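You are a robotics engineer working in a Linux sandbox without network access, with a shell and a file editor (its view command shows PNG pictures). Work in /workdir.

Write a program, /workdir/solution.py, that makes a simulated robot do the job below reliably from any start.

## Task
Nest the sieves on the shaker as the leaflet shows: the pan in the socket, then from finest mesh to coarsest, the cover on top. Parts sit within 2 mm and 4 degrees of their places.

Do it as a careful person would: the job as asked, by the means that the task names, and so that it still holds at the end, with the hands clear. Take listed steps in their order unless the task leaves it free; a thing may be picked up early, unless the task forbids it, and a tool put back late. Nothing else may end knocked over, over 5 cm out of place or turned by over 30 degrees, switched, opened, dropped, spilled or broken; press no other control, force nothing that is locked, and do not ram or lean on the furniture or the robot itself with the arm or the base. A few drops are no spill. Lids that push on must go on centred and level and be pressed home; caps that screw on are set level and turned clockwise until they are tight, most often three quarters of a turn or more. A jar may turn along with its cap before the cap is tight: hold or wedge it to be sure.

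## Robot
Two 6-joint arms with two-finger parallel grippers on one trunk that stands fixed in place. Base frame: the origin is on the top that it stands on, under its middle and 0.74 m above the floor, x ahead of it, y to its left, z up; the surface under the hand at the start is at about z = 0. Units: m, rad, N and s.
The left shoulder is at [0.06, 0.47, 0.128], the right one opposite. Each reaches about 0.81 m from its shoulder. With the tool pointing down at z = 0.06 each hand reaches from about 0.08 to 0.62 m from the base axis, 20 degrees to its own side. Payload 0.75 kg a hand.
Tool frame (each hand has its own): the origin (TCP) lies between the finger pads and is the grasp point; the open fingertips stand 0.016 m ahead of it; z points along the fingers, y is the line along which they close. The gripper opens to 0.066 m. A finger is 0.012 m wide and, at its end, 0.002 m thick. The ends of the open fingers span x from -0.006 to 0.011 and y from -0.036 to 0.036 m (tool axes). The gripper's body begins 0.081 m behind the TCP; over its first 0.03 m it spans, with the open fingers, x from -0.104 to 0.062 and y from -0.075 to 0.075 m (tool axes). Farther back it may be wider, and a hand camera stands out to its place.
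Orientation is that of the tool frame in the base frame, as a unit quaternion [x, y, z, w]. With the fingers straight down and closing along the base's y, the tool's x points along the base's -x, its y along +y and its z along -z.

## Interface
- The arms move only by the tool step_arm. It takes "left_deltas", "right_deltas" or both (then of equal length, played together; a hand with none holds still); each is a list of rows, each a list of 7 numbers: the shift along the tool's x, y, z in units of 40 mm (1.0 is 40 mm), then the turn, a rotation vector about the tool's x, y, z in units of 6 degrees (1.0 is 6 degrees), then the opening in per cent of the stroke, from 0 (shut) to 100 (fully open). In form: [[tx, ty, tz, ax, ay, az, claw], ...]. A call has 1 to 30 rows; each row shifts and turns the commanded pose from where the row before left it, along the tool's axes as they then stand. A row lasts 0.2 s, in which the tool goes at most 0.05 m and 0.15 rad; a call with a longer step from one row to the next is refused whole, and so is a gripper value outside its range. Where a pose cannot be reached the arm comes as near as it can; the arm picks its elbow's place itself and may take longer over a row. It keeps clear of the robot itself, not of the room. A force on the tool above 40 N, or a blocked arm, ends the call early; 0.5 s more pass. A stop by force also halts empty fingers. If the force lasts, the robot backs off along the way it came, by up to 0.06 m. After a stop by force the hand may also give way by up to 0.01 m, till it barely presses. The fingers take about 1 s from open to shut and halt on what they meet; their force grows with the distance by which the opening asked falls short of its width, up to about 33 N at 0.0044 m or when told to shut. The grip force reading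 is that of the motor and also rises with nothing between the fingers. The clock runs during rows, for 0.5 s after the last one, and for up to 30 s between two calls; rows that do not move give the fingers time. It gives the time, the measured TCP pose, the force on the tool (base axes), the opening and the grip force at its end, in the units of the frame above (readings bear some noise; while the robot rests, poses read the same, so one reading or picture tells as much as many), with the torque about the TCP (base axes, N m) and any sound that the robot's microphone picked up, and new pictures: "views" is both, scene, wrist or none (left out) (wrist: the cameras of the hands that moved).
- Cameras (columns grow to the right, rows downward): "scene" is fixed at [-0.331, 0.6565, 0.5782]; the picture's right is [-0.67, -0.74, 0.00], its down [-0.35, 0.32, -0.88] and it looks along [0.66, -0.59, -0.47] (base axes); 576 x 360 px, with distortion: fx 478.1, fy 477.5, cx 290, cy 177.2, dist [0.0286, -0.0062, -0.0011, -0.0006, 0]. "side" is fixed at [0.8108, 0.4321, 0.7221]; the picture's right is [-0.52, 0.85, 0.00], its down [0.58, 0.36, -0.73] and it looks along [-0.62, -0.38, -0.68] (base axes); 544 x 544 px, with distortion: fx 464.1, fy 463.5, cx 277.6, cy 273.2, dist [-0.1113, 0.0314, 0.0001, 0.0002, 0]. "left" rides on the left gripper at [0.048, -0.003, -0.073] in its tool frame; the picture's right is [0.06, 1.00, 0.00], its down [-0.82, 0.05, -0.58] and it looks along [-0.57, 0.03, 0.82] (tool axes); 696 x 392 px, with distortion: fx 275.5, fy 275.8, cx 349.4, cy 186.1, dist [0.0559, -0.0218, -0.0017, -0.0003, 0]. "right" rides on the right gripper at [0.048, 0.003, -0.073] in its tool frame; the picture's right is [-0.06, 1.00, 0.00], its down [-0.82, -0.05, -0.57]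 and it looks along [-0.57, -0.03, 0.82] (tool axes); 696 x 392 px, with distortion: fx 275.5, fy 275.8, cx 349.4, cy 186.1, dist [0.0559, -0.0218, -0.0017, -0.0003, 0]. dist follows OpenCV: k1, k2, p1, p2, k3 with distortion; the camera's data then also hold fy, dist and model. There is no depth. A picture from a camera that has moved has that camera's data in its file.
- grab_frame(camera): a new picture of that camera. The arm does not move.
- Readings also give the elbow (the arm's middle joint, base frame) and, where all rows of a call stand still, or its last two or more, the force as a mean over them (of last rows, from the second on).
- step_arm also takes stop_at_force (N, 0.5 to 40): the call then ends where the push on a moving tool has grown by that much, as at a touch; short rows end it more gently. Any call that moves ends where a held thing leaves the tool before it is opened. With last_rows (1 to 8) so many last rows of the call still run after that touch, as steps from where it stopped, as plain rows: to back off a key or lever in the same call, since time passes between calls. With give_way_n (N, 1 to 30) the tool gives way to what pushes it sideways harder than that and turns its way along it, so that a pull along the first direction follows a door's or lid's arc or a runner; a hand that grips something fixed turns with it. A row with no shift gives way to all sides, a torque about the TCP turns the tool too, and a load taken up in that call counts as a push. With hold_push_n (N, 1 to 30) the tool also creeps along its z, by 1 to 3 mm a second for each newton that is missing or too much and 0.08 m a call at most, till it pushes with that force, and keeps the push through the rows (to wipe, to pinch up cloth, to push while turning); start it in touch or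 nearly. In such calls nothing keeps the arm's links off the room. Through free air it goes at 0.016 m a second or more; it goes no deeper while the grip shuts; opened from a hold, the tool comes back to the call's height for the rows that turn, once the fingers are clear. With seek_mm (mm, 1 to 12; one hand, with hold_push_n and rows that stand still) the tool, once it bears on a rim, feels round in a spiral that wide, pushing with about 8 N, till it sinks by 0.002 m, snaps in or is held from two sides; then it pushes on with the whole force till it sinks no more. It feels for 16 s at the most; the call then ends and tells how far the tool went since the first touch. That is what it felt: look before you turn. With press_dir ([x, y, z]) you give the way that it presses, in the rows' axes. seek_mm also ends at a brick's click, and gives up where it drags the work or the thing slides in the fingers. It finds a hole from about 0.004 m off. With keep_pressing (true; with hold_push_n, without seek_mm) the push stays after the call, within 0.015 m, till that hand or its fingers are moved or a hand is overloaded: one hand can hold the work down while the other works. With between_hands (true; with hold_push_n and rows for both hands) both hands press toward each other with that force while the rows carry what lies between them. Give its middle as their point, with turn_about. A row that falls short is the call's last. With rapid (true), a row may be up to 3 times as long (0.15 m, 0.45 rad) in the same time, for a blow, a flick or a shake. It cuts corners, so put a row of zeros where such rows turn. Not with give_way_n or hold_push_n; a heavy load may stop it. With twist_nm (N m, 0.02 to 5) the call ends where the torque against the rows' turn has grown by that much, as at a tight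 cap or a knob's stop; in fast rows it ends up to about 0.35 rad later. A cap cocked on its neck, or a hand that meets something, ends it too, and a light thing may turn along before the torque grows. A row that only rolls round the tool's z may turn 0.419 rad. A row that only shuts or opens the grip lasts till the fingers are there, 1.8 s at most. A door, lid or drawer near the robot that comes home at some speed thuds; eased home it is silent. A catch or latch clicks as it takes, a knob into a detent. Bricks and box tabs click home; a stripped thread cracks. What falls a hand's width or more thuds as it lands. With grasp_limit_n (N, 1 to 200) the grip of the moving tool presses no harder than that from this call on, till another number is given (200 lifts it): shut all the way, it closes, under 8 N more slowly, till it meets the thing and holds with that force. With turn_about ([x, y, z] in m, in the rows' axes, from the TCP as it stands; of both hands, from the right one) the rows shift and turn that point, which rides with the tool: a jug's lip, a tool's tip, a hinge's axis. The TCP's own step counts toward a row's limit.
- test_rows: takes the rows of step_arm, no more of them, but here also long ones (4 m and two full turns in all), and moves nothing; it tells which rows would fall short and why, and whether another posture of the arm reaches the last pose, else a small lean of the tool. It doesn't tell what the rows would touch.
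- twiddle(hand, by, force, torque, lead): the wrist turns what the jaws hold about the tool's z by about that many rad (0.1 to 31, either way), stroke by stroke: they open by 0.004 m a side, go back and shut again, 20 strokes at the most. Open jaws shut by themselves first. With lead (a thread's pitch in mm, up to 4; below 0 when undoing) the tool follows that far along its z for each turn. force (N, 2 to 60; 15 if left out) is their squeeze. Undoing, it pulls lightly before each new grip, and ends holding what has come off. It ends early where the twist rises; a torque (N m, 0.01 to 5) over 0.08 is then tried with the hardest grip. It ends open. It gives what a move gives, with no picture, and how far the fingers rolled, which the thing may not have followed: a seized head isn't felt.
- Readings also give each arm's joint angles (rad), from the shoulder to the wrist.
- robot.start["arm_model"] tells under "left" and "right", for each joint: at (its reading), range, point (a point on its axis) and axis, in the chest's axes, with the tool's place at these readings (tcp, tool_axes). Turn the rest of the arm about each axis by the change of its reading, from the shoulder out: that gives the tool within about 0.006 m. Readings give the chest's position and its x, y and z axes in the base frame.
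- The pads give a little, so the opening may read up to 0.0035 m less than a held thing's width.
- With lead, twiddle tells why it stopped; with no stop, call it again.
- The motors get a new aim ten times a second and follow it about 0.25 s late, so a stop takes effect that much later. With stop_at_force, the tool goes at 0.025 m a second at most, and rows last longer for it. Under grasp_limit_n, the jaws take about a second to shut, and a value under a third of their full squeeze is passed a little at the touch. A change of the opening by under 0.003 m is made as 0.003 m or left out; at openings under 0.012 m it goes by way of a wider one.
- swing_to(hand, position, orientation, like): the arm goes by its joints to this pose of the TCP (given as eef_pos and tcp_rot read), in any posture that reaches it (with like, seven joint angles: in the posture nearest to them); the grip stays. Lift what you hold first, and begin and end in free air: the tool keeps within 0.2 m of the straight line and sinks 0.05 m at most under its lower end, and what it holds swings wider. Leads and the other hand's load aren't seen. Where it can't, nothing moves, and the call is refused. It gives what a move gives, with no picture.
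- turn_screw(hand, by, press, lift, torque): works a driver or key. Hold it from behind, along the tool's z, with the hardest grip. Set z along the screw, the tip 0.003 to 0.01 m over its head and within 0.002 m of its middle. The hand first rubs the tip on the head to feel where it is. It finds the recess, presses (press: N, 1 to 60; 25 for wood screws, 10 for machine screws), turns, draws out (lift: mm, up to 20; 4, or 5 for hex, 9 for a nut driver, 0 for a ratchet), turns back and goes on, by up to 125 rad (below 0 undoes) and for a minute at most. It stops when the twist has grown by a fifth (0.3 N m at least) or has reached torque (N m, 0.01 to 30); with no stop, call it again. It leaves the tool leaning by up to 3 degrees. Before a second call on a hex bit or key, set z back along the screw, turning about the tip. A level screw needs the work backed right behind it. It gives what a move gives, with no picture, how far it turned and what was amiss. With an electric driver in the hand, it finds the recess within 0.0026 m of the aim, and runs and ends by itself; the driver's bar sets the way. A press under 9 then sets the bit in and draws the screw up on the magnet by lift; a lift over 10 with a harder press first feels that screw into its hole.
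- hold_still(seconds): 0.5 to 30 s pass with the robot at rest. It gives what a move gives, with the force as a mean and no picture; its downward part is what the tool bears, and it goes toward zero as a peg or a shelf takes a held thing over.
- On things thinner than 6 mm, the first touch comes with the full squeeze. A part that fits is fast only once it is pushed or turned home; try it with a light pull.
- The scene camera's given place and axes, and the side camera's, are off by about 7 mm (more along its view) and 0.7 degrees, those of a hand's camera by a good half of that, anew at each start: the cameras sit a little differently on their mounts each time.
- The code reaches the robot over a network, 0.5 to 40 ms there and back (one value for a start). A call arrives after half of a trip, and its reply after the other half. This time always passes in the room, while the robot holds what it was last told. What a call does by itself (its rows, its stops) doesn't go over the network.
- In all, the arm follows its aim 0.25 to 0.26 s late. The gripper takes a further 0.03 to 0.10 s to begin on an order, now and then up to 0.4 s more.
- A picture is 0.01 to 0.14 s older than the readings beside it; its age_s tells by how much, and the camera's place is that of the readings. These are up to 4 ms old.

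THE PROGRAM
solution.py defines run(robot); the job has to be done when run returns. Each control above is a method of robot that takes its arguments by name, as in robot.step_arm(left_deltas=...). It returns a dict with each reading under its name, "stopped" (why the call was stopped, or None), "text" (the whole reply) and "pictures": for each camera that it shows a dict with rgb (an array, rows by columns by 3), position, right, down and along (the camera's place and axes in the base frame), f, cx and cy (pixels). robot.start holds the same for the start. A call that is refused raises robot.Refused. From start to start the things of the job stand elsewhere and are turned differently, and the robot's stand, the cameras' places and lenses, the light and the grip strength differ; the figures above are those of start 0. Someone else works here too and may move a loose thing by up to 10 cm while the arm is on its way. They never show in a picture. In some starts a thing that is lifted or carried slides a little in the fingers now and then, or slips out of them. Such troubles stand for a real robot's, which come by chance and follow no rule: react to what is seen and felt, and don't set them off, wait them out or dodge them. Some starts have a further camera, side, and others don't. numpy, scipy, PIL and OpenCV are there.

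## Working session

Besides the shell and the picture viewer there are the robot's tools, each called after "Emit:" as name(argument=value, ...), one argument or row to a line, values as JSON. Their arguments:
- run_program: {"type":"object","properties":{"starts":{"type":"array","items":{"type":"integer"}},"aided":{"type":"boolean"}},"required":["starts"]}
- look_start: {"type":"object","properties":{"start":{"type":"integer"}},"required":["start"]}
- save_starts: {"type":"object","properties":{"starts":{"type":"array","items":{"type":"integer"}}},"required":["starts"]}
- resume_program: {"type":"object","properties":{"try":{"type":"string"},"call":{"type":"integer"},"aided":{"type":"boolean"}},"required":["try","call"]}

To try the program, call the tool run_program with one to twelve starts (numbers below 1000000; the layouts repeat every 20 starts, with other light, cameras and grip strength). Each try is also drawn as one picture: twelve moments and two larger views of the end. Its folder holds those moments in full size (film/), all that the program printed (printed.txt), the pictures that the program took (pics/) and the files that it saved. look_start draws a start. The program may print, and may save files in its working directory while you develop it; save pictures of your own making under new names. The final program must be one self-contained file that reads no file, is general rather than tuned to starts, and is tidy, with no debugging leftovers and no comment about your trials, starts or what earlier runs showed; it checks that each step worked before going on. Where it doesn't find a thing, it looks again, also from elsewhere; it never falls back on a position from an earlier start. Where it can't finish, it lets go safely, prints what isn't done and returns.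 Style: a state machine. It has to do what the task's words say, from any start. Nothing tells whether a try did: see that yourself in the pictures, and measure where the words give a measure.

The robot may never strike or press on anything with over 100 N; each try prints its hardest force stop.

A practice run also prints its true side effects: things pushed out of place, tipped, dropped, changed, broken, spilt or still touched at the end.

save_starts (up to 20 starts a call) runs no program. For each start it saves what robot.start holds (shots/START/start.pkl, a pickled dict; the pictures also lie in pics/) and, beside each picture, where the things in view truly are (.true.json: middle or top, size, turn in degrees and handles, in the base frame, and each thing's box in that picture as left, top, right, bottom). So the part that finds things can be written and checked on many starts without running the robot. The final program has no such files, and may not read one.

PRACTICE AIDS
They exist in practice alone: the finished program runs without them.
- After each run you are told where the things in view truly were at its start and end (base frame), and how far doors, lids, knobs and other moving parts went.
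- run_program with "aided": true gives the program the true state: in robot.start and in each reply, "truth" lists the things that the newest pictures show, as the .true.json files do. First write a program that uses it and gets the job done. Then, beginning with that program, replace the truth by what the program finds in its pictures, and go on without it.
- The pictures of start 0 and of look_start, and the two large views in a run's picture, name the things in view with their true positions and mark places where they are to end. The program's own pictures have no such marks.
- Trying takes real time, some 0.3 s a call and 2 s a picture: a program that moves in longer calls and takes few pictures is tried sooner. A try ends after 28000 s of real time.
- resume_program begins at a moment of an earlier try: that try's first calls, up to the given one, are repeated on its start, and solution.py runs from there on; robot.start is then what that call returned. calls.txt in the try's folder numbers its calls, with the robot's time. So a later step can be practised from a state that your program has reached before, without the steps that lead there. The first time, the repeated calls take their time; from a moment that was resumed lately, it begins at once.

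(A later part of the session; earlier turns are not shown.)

View /workdir/tmp/sc0.png

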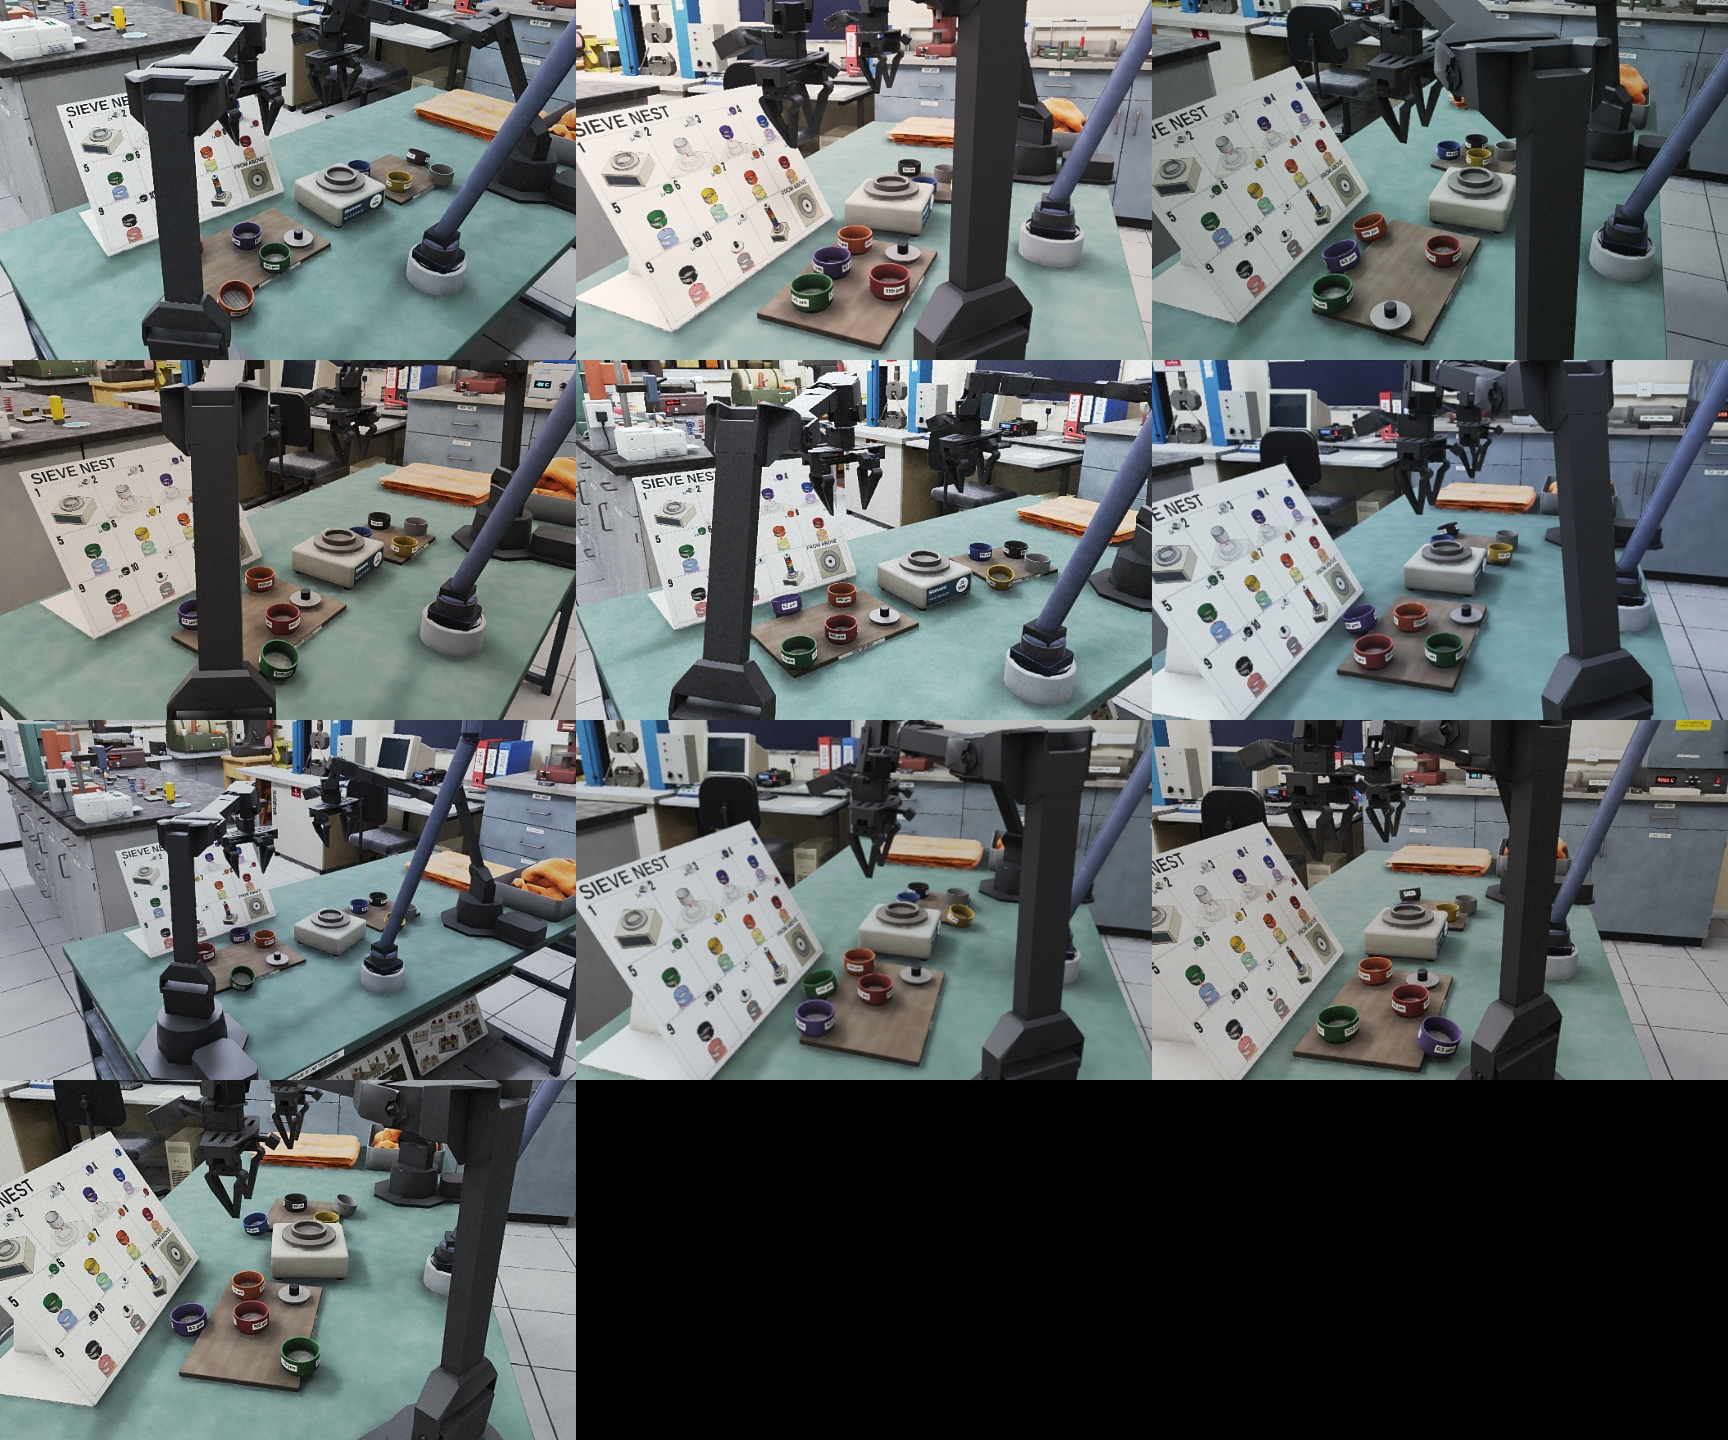

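View /workdir/tmp/sc10.png

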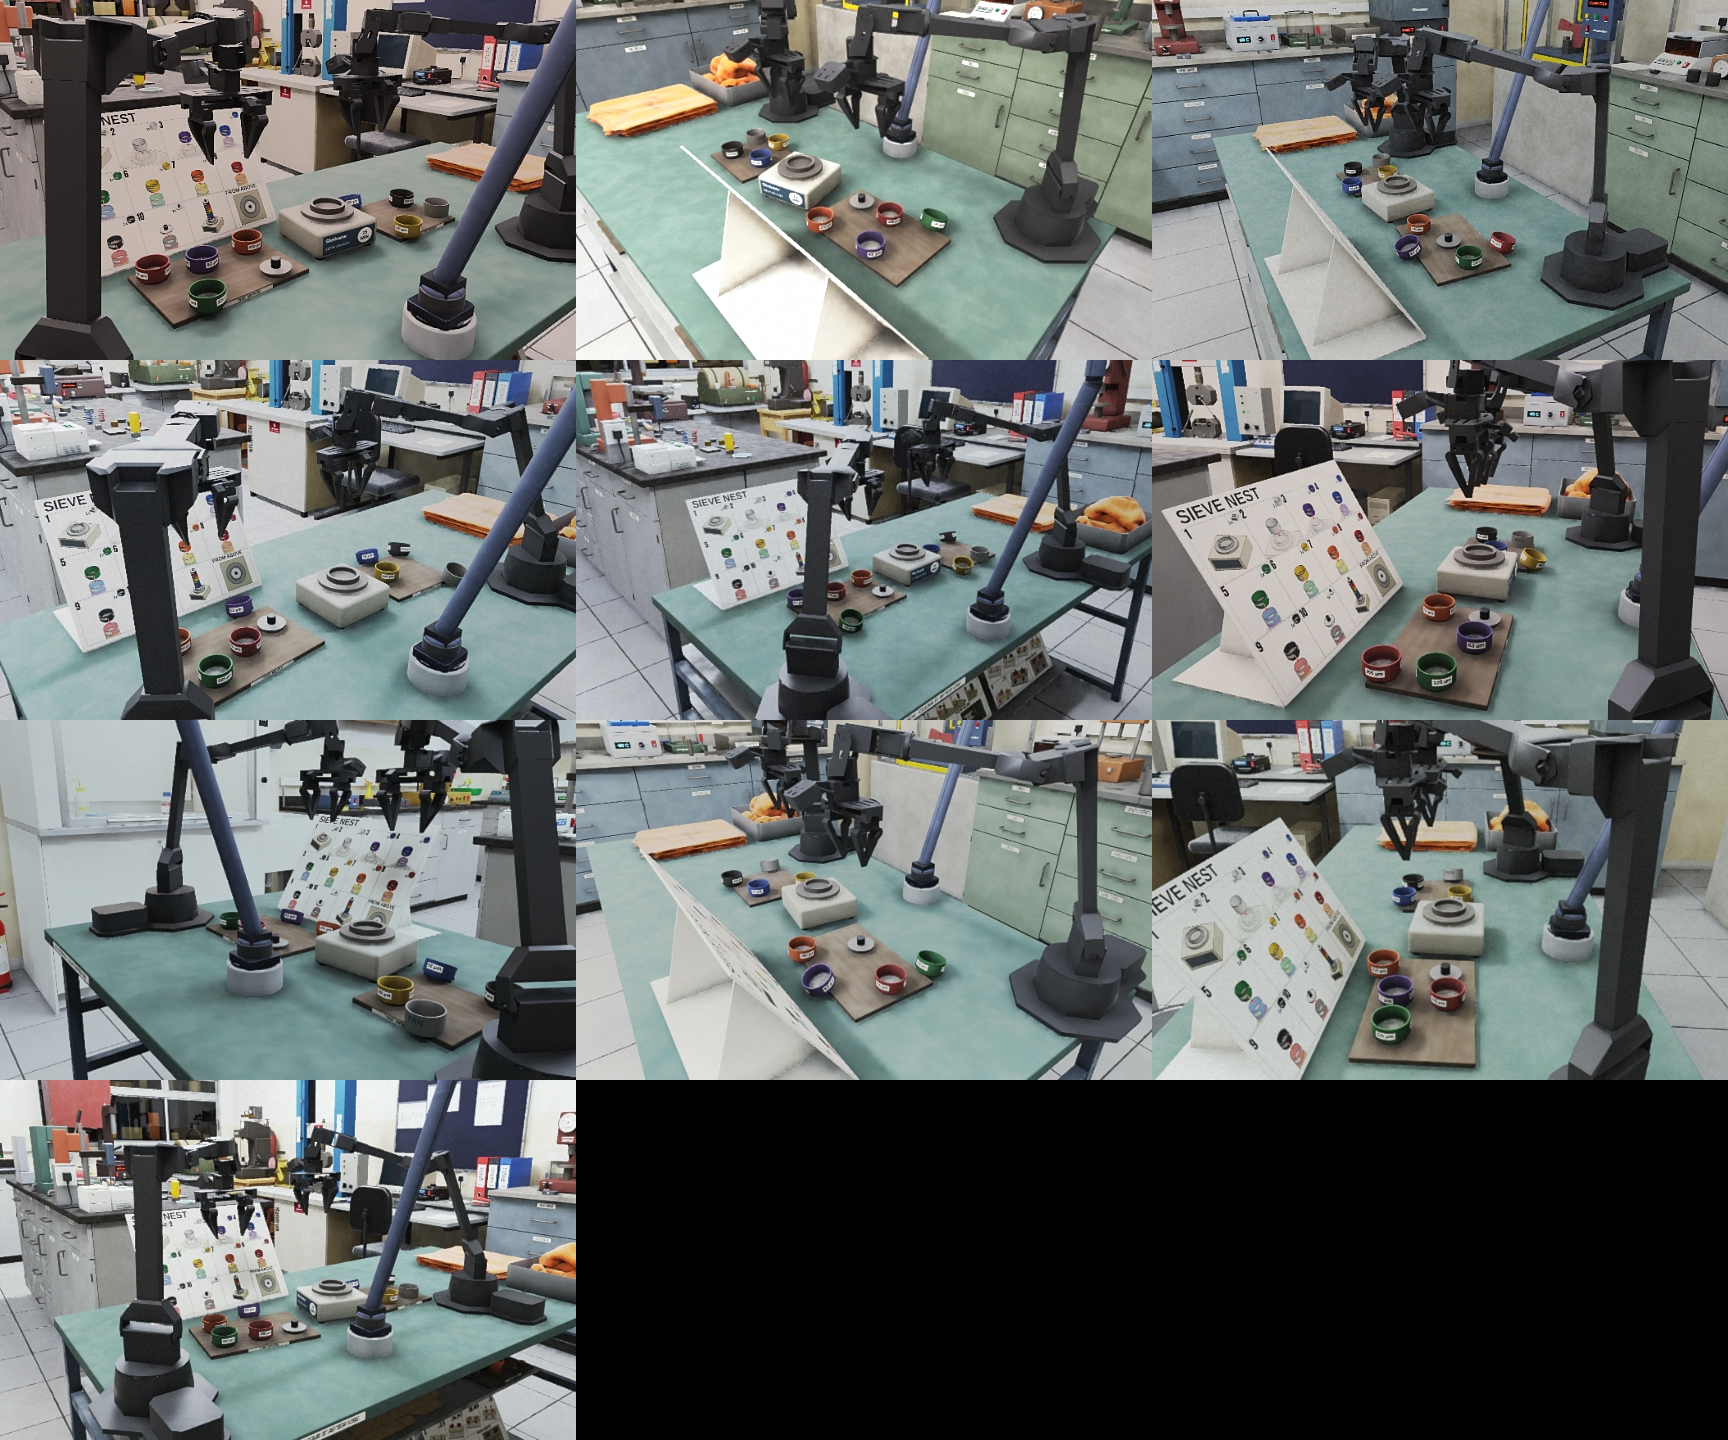

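```bash
cd /workdir; cat > dev/ov2.py <<'E'
import pickle,json,glob,numpy as np,cv2,collections
D=collections.defaultdict(list)
for s in range(20):
    th={}
    for f in glob.glob(f'shots/{s}/pics/*.true.json'):
        for t in json.load(open(f))['things']: th[t['name']]=t
    for n,t in th.items(): D[n].append(t['centre']+t['size']+[t['yaw'],t['tilt']])
    P=np.array([t['centre'] for n,t in th.items() if t['size'][0]<0.07]); d=np.linalg.norm(P[:,None,:2]-P[None,:,:2],axis=2)+np.eye(len(P))
    sh=th['sieve shaker']; 
    c,sn=np.cos(np.radians(sh['yaw'])),np.sin(np.radians(sh['yaw']))
    q=(P[:,:2]-sh['centre'][:2])@np.array([[c,-sn],[sn,c]]); dd=np.linalg.norm(np.maximum(abs(q)-0.075,0),axis=1)
    lf=th['sieve nest leaflet']
    c,sn=np.cos(np.radians(lf['yaw'])),np.sin(np.radians(lf['yaw']))
    q=(P[:,:2]-lf['centre'][:2])@np.array([[c,-sn],[sn,c]]); dl=np.linalg.norm(np.maximum(abs(q)-[0.21,0.0965],0),axis=1)
    print(s,len(P),'min dist',d.min().round(3),'to shaker',dd.min().round(3),'to leaflet',dl.min().round(3),[(n.split()[0],t['tilt']) for n,t in th.items() if t['tilt']], sh['centre'],sh['yaw'])
for n in D:
    a=np.array(D[n]); print(n,len(a),a.min(0),a.max(0))
E
python3 dev/ov2.py; python3 -c "
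import cv2,numpy as np
a=cv2.imread('shots/15/pics/000_scene.png')[90:360,0:260]; b=cv2.imread('shots/1/pics/000_scene.png')[65:335,0:260]
cv2.imwrite('tmp/a.png',cv2.resize(np.hstack([a,b]),None,fx=3.2,fy=3.2,interpolation=cv2.INTER_CUBIC))
ims=[cv2.imread(f'shots/{s}/pics/000_{c}.png') for s in range(1,5) for c in ('right','left')]
cv2.imwrite('tmp/b.png',np.vstack([np.hstack(ims[i*2:i*2+2]) for i in range(4)]))
"
```

```text
0 9 min dist 0.087 to shaker 0.048 to leaflet 0.092 [('orange', 17), ('black', 18)] [0.289, -0.052, 0.042] -93.0
1 9 min dist 0.086 to shaker 0.067 to leaflet 0.114 [] [0.301, -0.048, 0.042] -86.0
2 9 min dist 0.085 to shaker 0.114 to leaflet 0.075 [('purple', 16), ('orange', 17)] [0.286, -0.077, 0.042] 5.0
3 9 min dist 0.093 to shaker 0.063 to leaflet 0.102 [('green', 16)] [0.293, -0.103, 0.042] -88.0
4 9 min dist 0.093 to shaker 0.073 to leaflet 0.069 [('purple', 16), ('yellow', 17)] [0.35, -0.09, 0.042] -90.0
5 9 min dist 0.089 to shaker 0.069 to leaflet 0.055 [('purple', 14), ('black', 20)] [0.35, -0.09, 0.042] -90.0
6 9 min dist 0.083 to shaker 0.084 to leaflet 0.067 [('purple', 3), ('green', 23), ('yellow', 21)] [0.242, -0.041, 0.042] 105.0
7 9 min dist 0.089 to shaker 0.073 to leaflet 0.058 [('green', 15), ('yellow', 16)] [0.3, -0.04, 0.042] -90.0
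8 9 min dist 0.086 to shaker 0.064 to leaflet 0.093 [('purple', 16), ('black', 19)] [0.296, -0.052, 0.042] -90.0
9 9 min dist 0.086 to shaker 0.069 to leaflet 0.065 [('receiver', 18), ('purple', 4), ('blue', 14)] [0.284, -0.028, 0.042] 101.0
10 9 min dist 0.087 to shaker 0.071 to leaflet 0.072 [('blue', 19)] [0.345, -0.092, 0.042] -95.0
11 9 min dist 0.084 to shaker 0.064 to leaflet 0.07 [('green', 19)] [0.34, -0.039, 0.042] 106.0
12 9 min dist 0.097 to shaker 0.083 to leaflet 0.096 [('purple', 19), ('red', 17)] [0.286, -0.041, 0.042] 7.0
13 9 min dist 0.09 to shaker 0.092 to leaflet 0.075 [('receiver', 18), ('purple', 15), ('blue', 24), ('black', 17)] [0.279, -0.044, 0.042] 89.0
14 9 min dist 0.086 to shaker 0.059 to leaflet 0.113 [('green', 15), ('yellow', 16), ('black', 21)] [0.35, -0.09, 0.042] -90.0
15 9 min dist 0.083 to shaker 0.062 to leaflet 0.096 [('yellow', 21)] [0.335, -0.055, 0.042] -90.0
16 9 min dist 0.088 to shaker 0.071 to leaflet 0.059 [('purple', 15), ('blue', 23), ('orange', 15)] [0.236, -0.05, 0.042] -172.0
17 9 min dist 0.101 to shaker 0.076 to leaflet 0.057 [('receiver', 16), ('purple', 21), ('green', 13)] [0.28, -0.082, 0.042] -97.0
18 9 min dist 0.074 to shaker 0.081 to leaflet 0.063 [('receiver', 21)] [0.246, -0.021, 0.042] -2.0
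19 9 min dist 0.086 to shaker 0.074 to leaflet 0.091 [('purple', 18), ('blue', 23), ('black', 17)] [0.234, -0.09, 0.042] 167.0
sieve shaker 20 [ 2.34e-01 -1.03e-01  4.20e-02  1.50e-01  1.50e-01  8.40e-02 -1.72e+02
  0.00e+00] [ 3.50e-01 -2.10e-02  4.20e-02  1.50e-01  1.50e-01  8.40e-02  1.67e+02
  0.00e+00]
receiver pan 20 [ 1.01e-01 -4.06e-01  2.30e-02  5.80e-02  5.80e-02  3.10e-02 -1.79e+02
  0.00e+00] [ 2.87e-01 -2.87e-01  2.60e-02  5.80e-02  5.80e-02  3.10e-02  1.68e+02
  2.10e+01]
purple test sieve 20 [ 1.66e-01  1.20e-01  1.70e-02  5.80e-02  5.80e-02  3.10e-02 -1.61e+02
  0.00e+00] [4.46e-01 3.12e-01 2.60e-02 5.80e-02 5.80e-02 3.10e-02 1.77e+02 2.10e+01]
blue test sieve 20 [ 2.71e-01 -3.21e-01  2.10e-02  5.80e-02  5.80e-02  3.10e-02 -1.58e+02
  0.00e+00] [ 4.31e-01 -1.49e-01  2.60e-02  5.80e-02  5.80e-02  3.10e-02  1.71e+02
  2.40e+01]
green test sieve 20 [ 1.37e-01  2.05e-01  2.10e-02  5.80e-02  5.80e-02  3.10e-02 -1.69e+02
  0.00e+00] [3.96e-01 3.14e-01 2.60e-02 5.80e-02 5.80e-02 3.10e-02 1.66e+02 2.30e+01]
yellow test sieve 20 [ 1.37e-01 -2.76e-01  2.20e-02  5.80e-02  5.80e-02  3.10e-02 -1.49e+02
  0.00e+00] [ 3.37e-01 -1.78e-01  2.60e-02  5.80e-02  5.80e-02  3.10e-02  1.70e+02
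  2.10e+01]
orange test sieve 20 [ 1.75e-01  7.20e-02  2.10e-02  5.80e-02  5.80e-02  3.10e-02 -1.47e+02
  0.00e+00] [4.34e-01 3.23e-01 2.60e-02 5.80e-02 5.80e-02 3.10e-02 1.80e+02 1.70e+01]
red test sieve 20 [ 1.37e-01  1.12e-01  2.20e-02  5.80e-02  5.80e-02  3.10e-02 -1.79e+02
  0.00e+00] [4.04e-01 3.18e-01 2.60e-02 5.80e-02 5.80e-02 3.10e-02 1.01e+02 1.70e+01]
black test sieve 20 [ 2.64e-01 -4.05e-01  2.20e-02  5.80e-02  5.80e-02  3.10e-02 -1.67e+02
  0.00e+00] [ 4.24e-01 -2.81e-01  2.60e-02  5.80e-02  5.80e-02  3.10e-02  1.52e+02
  2.10e+01]
sieve cover 20 [ 1.37e-01  6.90e-02  2.40e-02  5.80e-02  5.80e-02  2.70e-02 -1.64e+02
  0.00e+00] [3.00e-01 2.74e-01 2.40e-02 5.80e-02 5.80e-02 2.70e-02 1.49e+02 0.00e+00]
wide sieve board 20 [ 1.8e-01  1.6e-01  5.0e-03  2.7e-01  1.8e-01  1.0e-02 -9.9e+01  0.0e+00] [ 3.44e-01  2.23e-01  5.00e-03  2.70e-01  1.80e-01  1.00e-02 -8.70e+01
  0.00e+00]
sieve nest leaflet 20 [  0.445   0.135   0.133   0.42    0.193   0.265 -95.      0.   ] [  0.609   0.262   0.133   0.42    0.193   0.265 -87.      0.   ]
short sieve board 20 [ 1.80e-01 -3.39e-01  5.00e-03  1.90e-01  1.80e-01  1.00e-02 -1.03e+02
  0.00e+00] [ 3.38e-01 -2.50e-01  5.00e-03  1.90e-01  1.80e-01  1.00e-02 -8.10e+01
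  0.00e+00]
```

View /workdir/tmp/a.png

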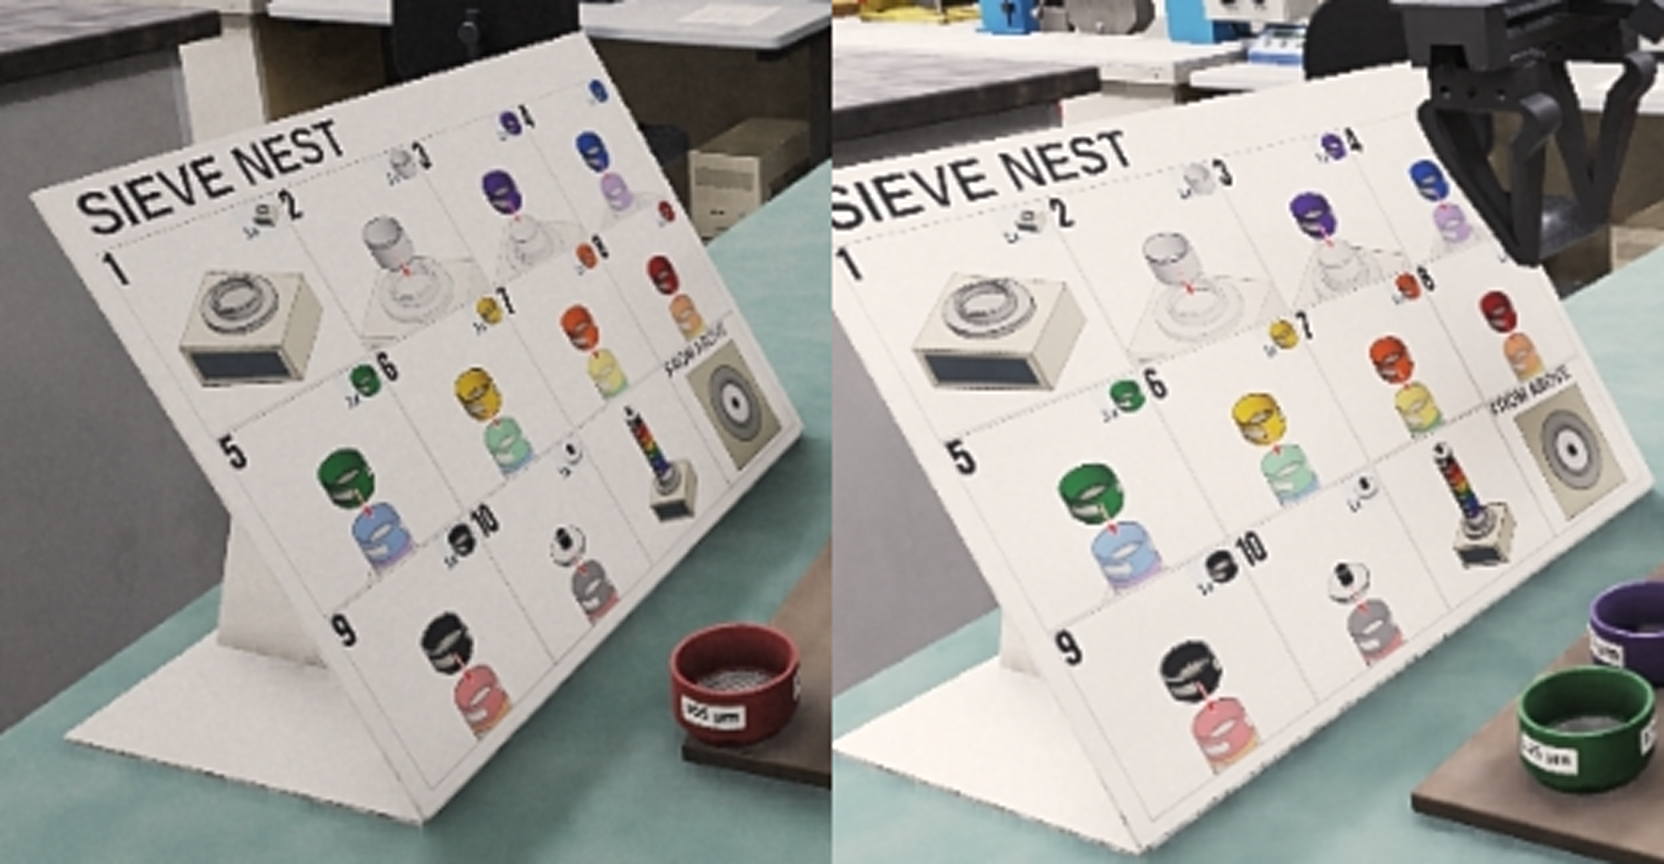

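View /workdir/tmp/b.png

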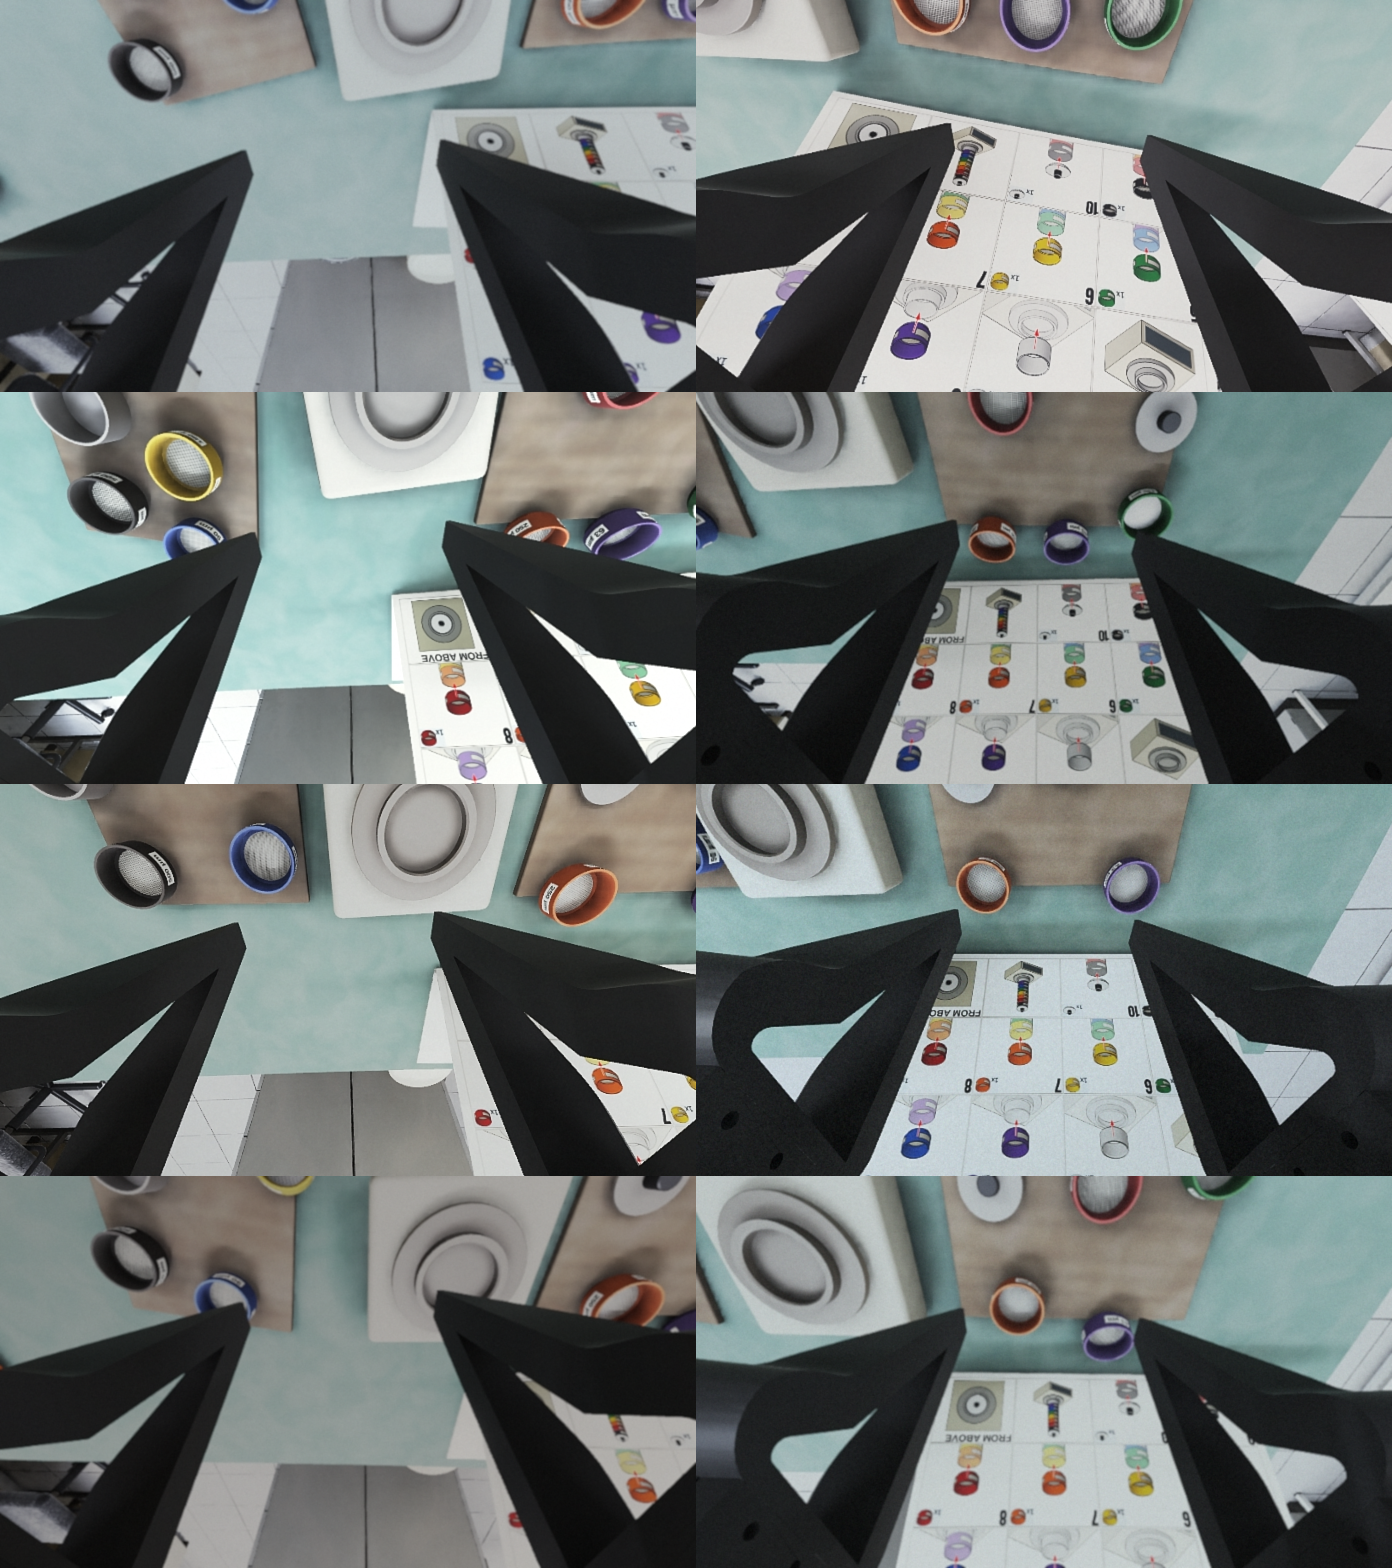

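```bash
cd /workdir; cat > solution.py <<'E'
import numpy as np, pickle, time
from scipy.spatial.transform import Rotation as Rot
np.set_printoptions(precision=4, suppress=True, linewidth=200)
DOWN=np.diag([-1.,1,-1])
def pose(r,h): return np.array(r[h+'_eef_pos']), Rot.from_quat(r[h+'_tcp_rot']).as_matrix()
def rows_to(p0,R0,p1,R1,claw,step=0.03,turn=0.1):
    rv=Rot.from_matrix(R0.T@R1).as_rotvec()
    n=max(1,int(np.ceil(max(np.linalg.norm(p1-p0)/step,np.linalg.norm(rv)/turn))))
    R=R0; out=[]
    for i in range(n):
        out.append(list(R.T@(p1-p0)/n/0.04)+list(rv/n/np.radians(6))+[claw])
        R=R@Rot.from_rotvec(rv/n).as_matrix()
    return [[float(x) for x in r] for r in out]
def run(robot):
    r=robot.start; log=[]
    T={t['name'].split()[0] if 'test' in t['name'] else t['name'].split()[-1]:t for t in r['truth']}
    cmd={h:pose(r,h) for h in ('left','right')}
    def go(h,p,R,claw=100,views=None,tag='',**k):
        nonlocal r
        p=np.array(p,float)
        a={h+'_deltas':rows_to(*cmd[h],p,R,claw)}
        if views: a['views']=views
        r=robot.step_arm(**a,**k); cmd[h]=(p,R)
        pm,Rm=pose(r,h)
        print(tag,h,'t',r['time_s'],'cmd',p,'err mm',(pm-p)*1000,'rot',np.degrees(Rot.from_matrix(Rm@R.T).as_rotvec()).round(2),'F',r[h+'_wrist_force'],r['stopped'],r[h+'_opening'])
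        log.append(dict(r,tag=tag))
        return r
    h='right'
    for i in range(3): go(h,*cmd[h],tag='zero')
    print(r['text'])
    Ry=lambda a: Rot.from_euler('y',a,degrees=True).as_matrix()
    go('left',[0.25,0.22,0.27],Ry(25)@DOWN,views='both',tag='survey')
    go(h,[0.25,-0.27,0.27],Ry(25)@DOWN,views='both',tag='survey')
    c=np.array(T['yellow']['centre'])
    go(h,c+[0,0,0.10],DOWN,views='wrist',tag='above')
    go(h,c+[0,0,0.05],DOWN,views='wrist',tag='above')
    p=c+[0,0,0.05]
    for ax in range(3):
        for d in [1]*6+[-1]*8+[2]:
            p=p+np.eye(3)[ax]*d*0.001
            go(h,p,DOWN,tag='small%d'%ax)
    go(h,p+[-0.07,0,0.01],Ry(-30)@DOWN,views='wrist',tag='side')
    go(h,p+[0,0,0.14],DOWN,views='wrist',tag='up')
    s=np.array(T['shaker']['centre'])
    go('left',[0.25,0.26,0.27],DOWN)
    go(h,s+[0,0,0.15],DOWN,views='wrist',tag='shaker')
    go(h,s+[0,0,0.08],DOWN,views='both',tag='shaker')
    for z in (0.25,0.3,0.35,0.4):
        go(h,[s[0],s[1],z],DOWN,views='wrist',tag='high')
    pickle.dump(log,open('log.pkl','wb'))
E
```

```text
(no output)
```

Emit:
run_program(
  starts=[0],
  aided=true,
)

```text
start 0: the program ran to its end; ended at 53 s after 61 calls; force stops 0; side effects: none; picture: runs/002_start0/film.png
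truly, at the start (base frame, m): sieve shaker middle [0.289, -0.052, 0.042], turned -93.0 degrees; receiver pan middle [0.192, -0.315, 0.026], turned -58.0 degrees; purple test sieve middle [0.301, 0.202, 0.026], turned 176.0 degrees; blue test sieve middle [0.34, -0.178, 0.026], turned 6.0 degrees; green test sieve middle [0.211, 0.205, 0.026], turned -144.0 degrees; yellow test sieve middle [0.237, -0.205, 0.026], turned -90.0 degrees; orange test sieve middle [0.175, 0.322, 0.022], turned -109.0 degrees; red test sieve middle [0.349, 0.308, 0.026], turned 0.0 degrees; black test sieve middle [0.29, -0.358, 0.022], turned 42.0 degrees; sieve cover middle [0.237, 0.122, 0.024], turned -90.0 degrees; wide sieve board middle [0.28, 0.21, 0.005], turned -90.0 degrees; sieve nest leaflet middle [0.529, 0.206, 0.133], turned -95.0 degrees; short sieve board middle [0.28, -0.25, 0.005], turned -90.0 degrees
truly, at the end (base frame, m): sieve shaker middle [0.289, -0.052, 0.042], turned -93.0 degrees; receiver pan middle [0.192, -0.315, 0.026], turned -58.0 degrees; purple test sieve middle [0.301, 0.202, 0.026], turned 176.0 degrees; blue test sieve middle [0.34, -0.178, 0.026], turned 6.0 degrees; green test sieve middle [0.211, 0.205, 0.026], turned -144.0 degrees; yellow test sieve middle [0.237, -0.205, 0.026], turned -90.0 degrees; orange test sieve middle [0.175, 0.322, 0.022], turned -109.0 degrees; red test sieve middle [0.349, 0.308, 0.026], turned 0.0 degrees; black test sieve middle [0.29, -0.358, 0.022], turned 42.0 degrees; sieve cover middle [0.237, 0.122, 0.024], turned -90.0 degrees; wide sieve board middle [0.28, 0.21, 0.005], turned -90.0 degrees; sieve nest leaflet middle [0.529, 0.206, 0.133], turned -95.0 degrees; short sieve board middle [0.28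, -0.25, 0.005], turned -90.0 degrees
 -1.9] None 0.066
small2 right t 33.9 cmd [ 0.237 -0.205  0.081] err mm [-1.3 -1.9 -4.2] rot [-0.46  0.46 -0.11] F [-1.6, -0.9, -2.3] None 0.066
small2 right t 34.6 cmd [ 0.237 -0.205  0.082] err mm [-1.4 -2.1 -5.1] rot [-0.46  0.46 -0.11] F [-0.5, -0.5, -1.9] None 0.066
small2 right t 35.4 cmd [ 0.237 -0.205  0.081] err mm [-1.4 -2.1 -4.1] rot [-0.46  0.46 -0.11] F [-0.5, -0.7, -2.8] None 0.066
small2 right t 36.1 cmd [ 0.237 -0.205  0.08 ] err mm [-1.4 -2.1 -3.1] rot [-0.46  0.46 -0.11] F [-0.2, 0.7, -0.6] None 0.066
small2 right t 36.8 cmd [ 0.237 -0.205  0.079] err mm [-1.3 -1.9 -2.1] rot [-0.46  0.46 -0.11] F [-0.3, 0.0, -0.2] None 0.066
small2 right t 37.5 cmd [ 0.237 -0.205  0.078] err mm [-1.2 -1.8 -1.1] rot [-0.34  0.34 -0.11] F [0.4, -0.2, -1.2] None 0.066
small2 right t 38.2 cmd [ 0.237 -0.205  0.077] err mm [-0.5 -0.4  0. ] rot [ 0.    0.11 -0.11] F [-0.3, 0.1, -0.4] None 0.066
small2 right t 39.0 cmd [ 0.237 -0.205  0.076] err mm [-0.1  0.1  1. ] rot [ 0.11  0.   -0.11] F [0.4, 1.1, 0.4] None 0.066
small2 right t 39.7 cmd [ 0.237 -0.205  0.075] err mm [0.  0.1 1.9] rot [ 0.11  0.   -0.11] F [0.2, 1.5, 0.6] None 0.066
small2 right t 40.4 cmd [ 0.237 -0.205  0.074] err mm [0.7 1.  3. ] rot [ 0.34 -0.23 -0.11] F [0.9, 0.7, 1.7] None 0.066
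small2 right t 41.1 cmd [ 0.237 -0.205  0.076] err mm [0.8 1.1 1. ] rot [ 0.46 -0.23 -0.11] F [1.1, 1.2, -0.6] None 0.066
side right t 42.8 cmd [ 0.167 -0.205  0.086] err mm [ 1.2  2.3 -0.1] rot [ 0.28 -0.27 -0.16] F [0.8, 2.0, -0.1] None 0.066
up right t 44.5 cmd [ 0.237 -0.205  0.216] err mm [-3.3 -3.1  1.8] rot [ 0.57 -0.69  0.23] F [-1.1, -2.3, -1.7] None 0.066
 left t 46.1 cmd [0.25 0.26 0.27] err mm [ 1.4 -1.1 -2.2] rot [0.11 0.69 0.  ] F [2.3, -2.0, 1.8] None 0.066
shaker right t 47.9 cmd [ 0.289 -0.052  0.192] err mm [-0.7 -2.6  4. ] rot [ 0.23 -0.34  0.11] F [-2.9, -5.4, -1.2] None 0.066
shaker right t 49.0 cmd [ 0.289 -0.052  0.122] err mm [1.2 0.2 8.6] rot [ 0.57 -0.46  0.  ] F [0.6, 0.9, 1.5] None 0.066
high right t 50.5 cmd [ 0.289 -0.052  0.25 ] err mm [-0.8 -2.1  2.9] rot [ 0.34 -0.34  0.11] F [-3.0, -5.6, -2.7] None 0.066
high right t 51.5 cmd [ 0.289 -0.052  0.3  ] err mm [-0.9 -1.8  4.4] rot [ 0.34 -0.46  0.11] F [-2.3, -4.2, -2.8] None 0.066
high right t 52.2 cmd [ 0.289 -0.052  0.35 ] err mm [ -1.4  -2.4 -42.7] rot [ 0.34 -0.46  0.11] F [-1.2, -2.8, -0.9] None 0.066
high right t 52.9 cmd [ 0.289 -0.052  0.4  ] err mm [ -1.5  -3.  -91.8] rot [ 0.34 -0.46  0.11] F [-0.6, -2.7, -1.2] None 0.066
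```

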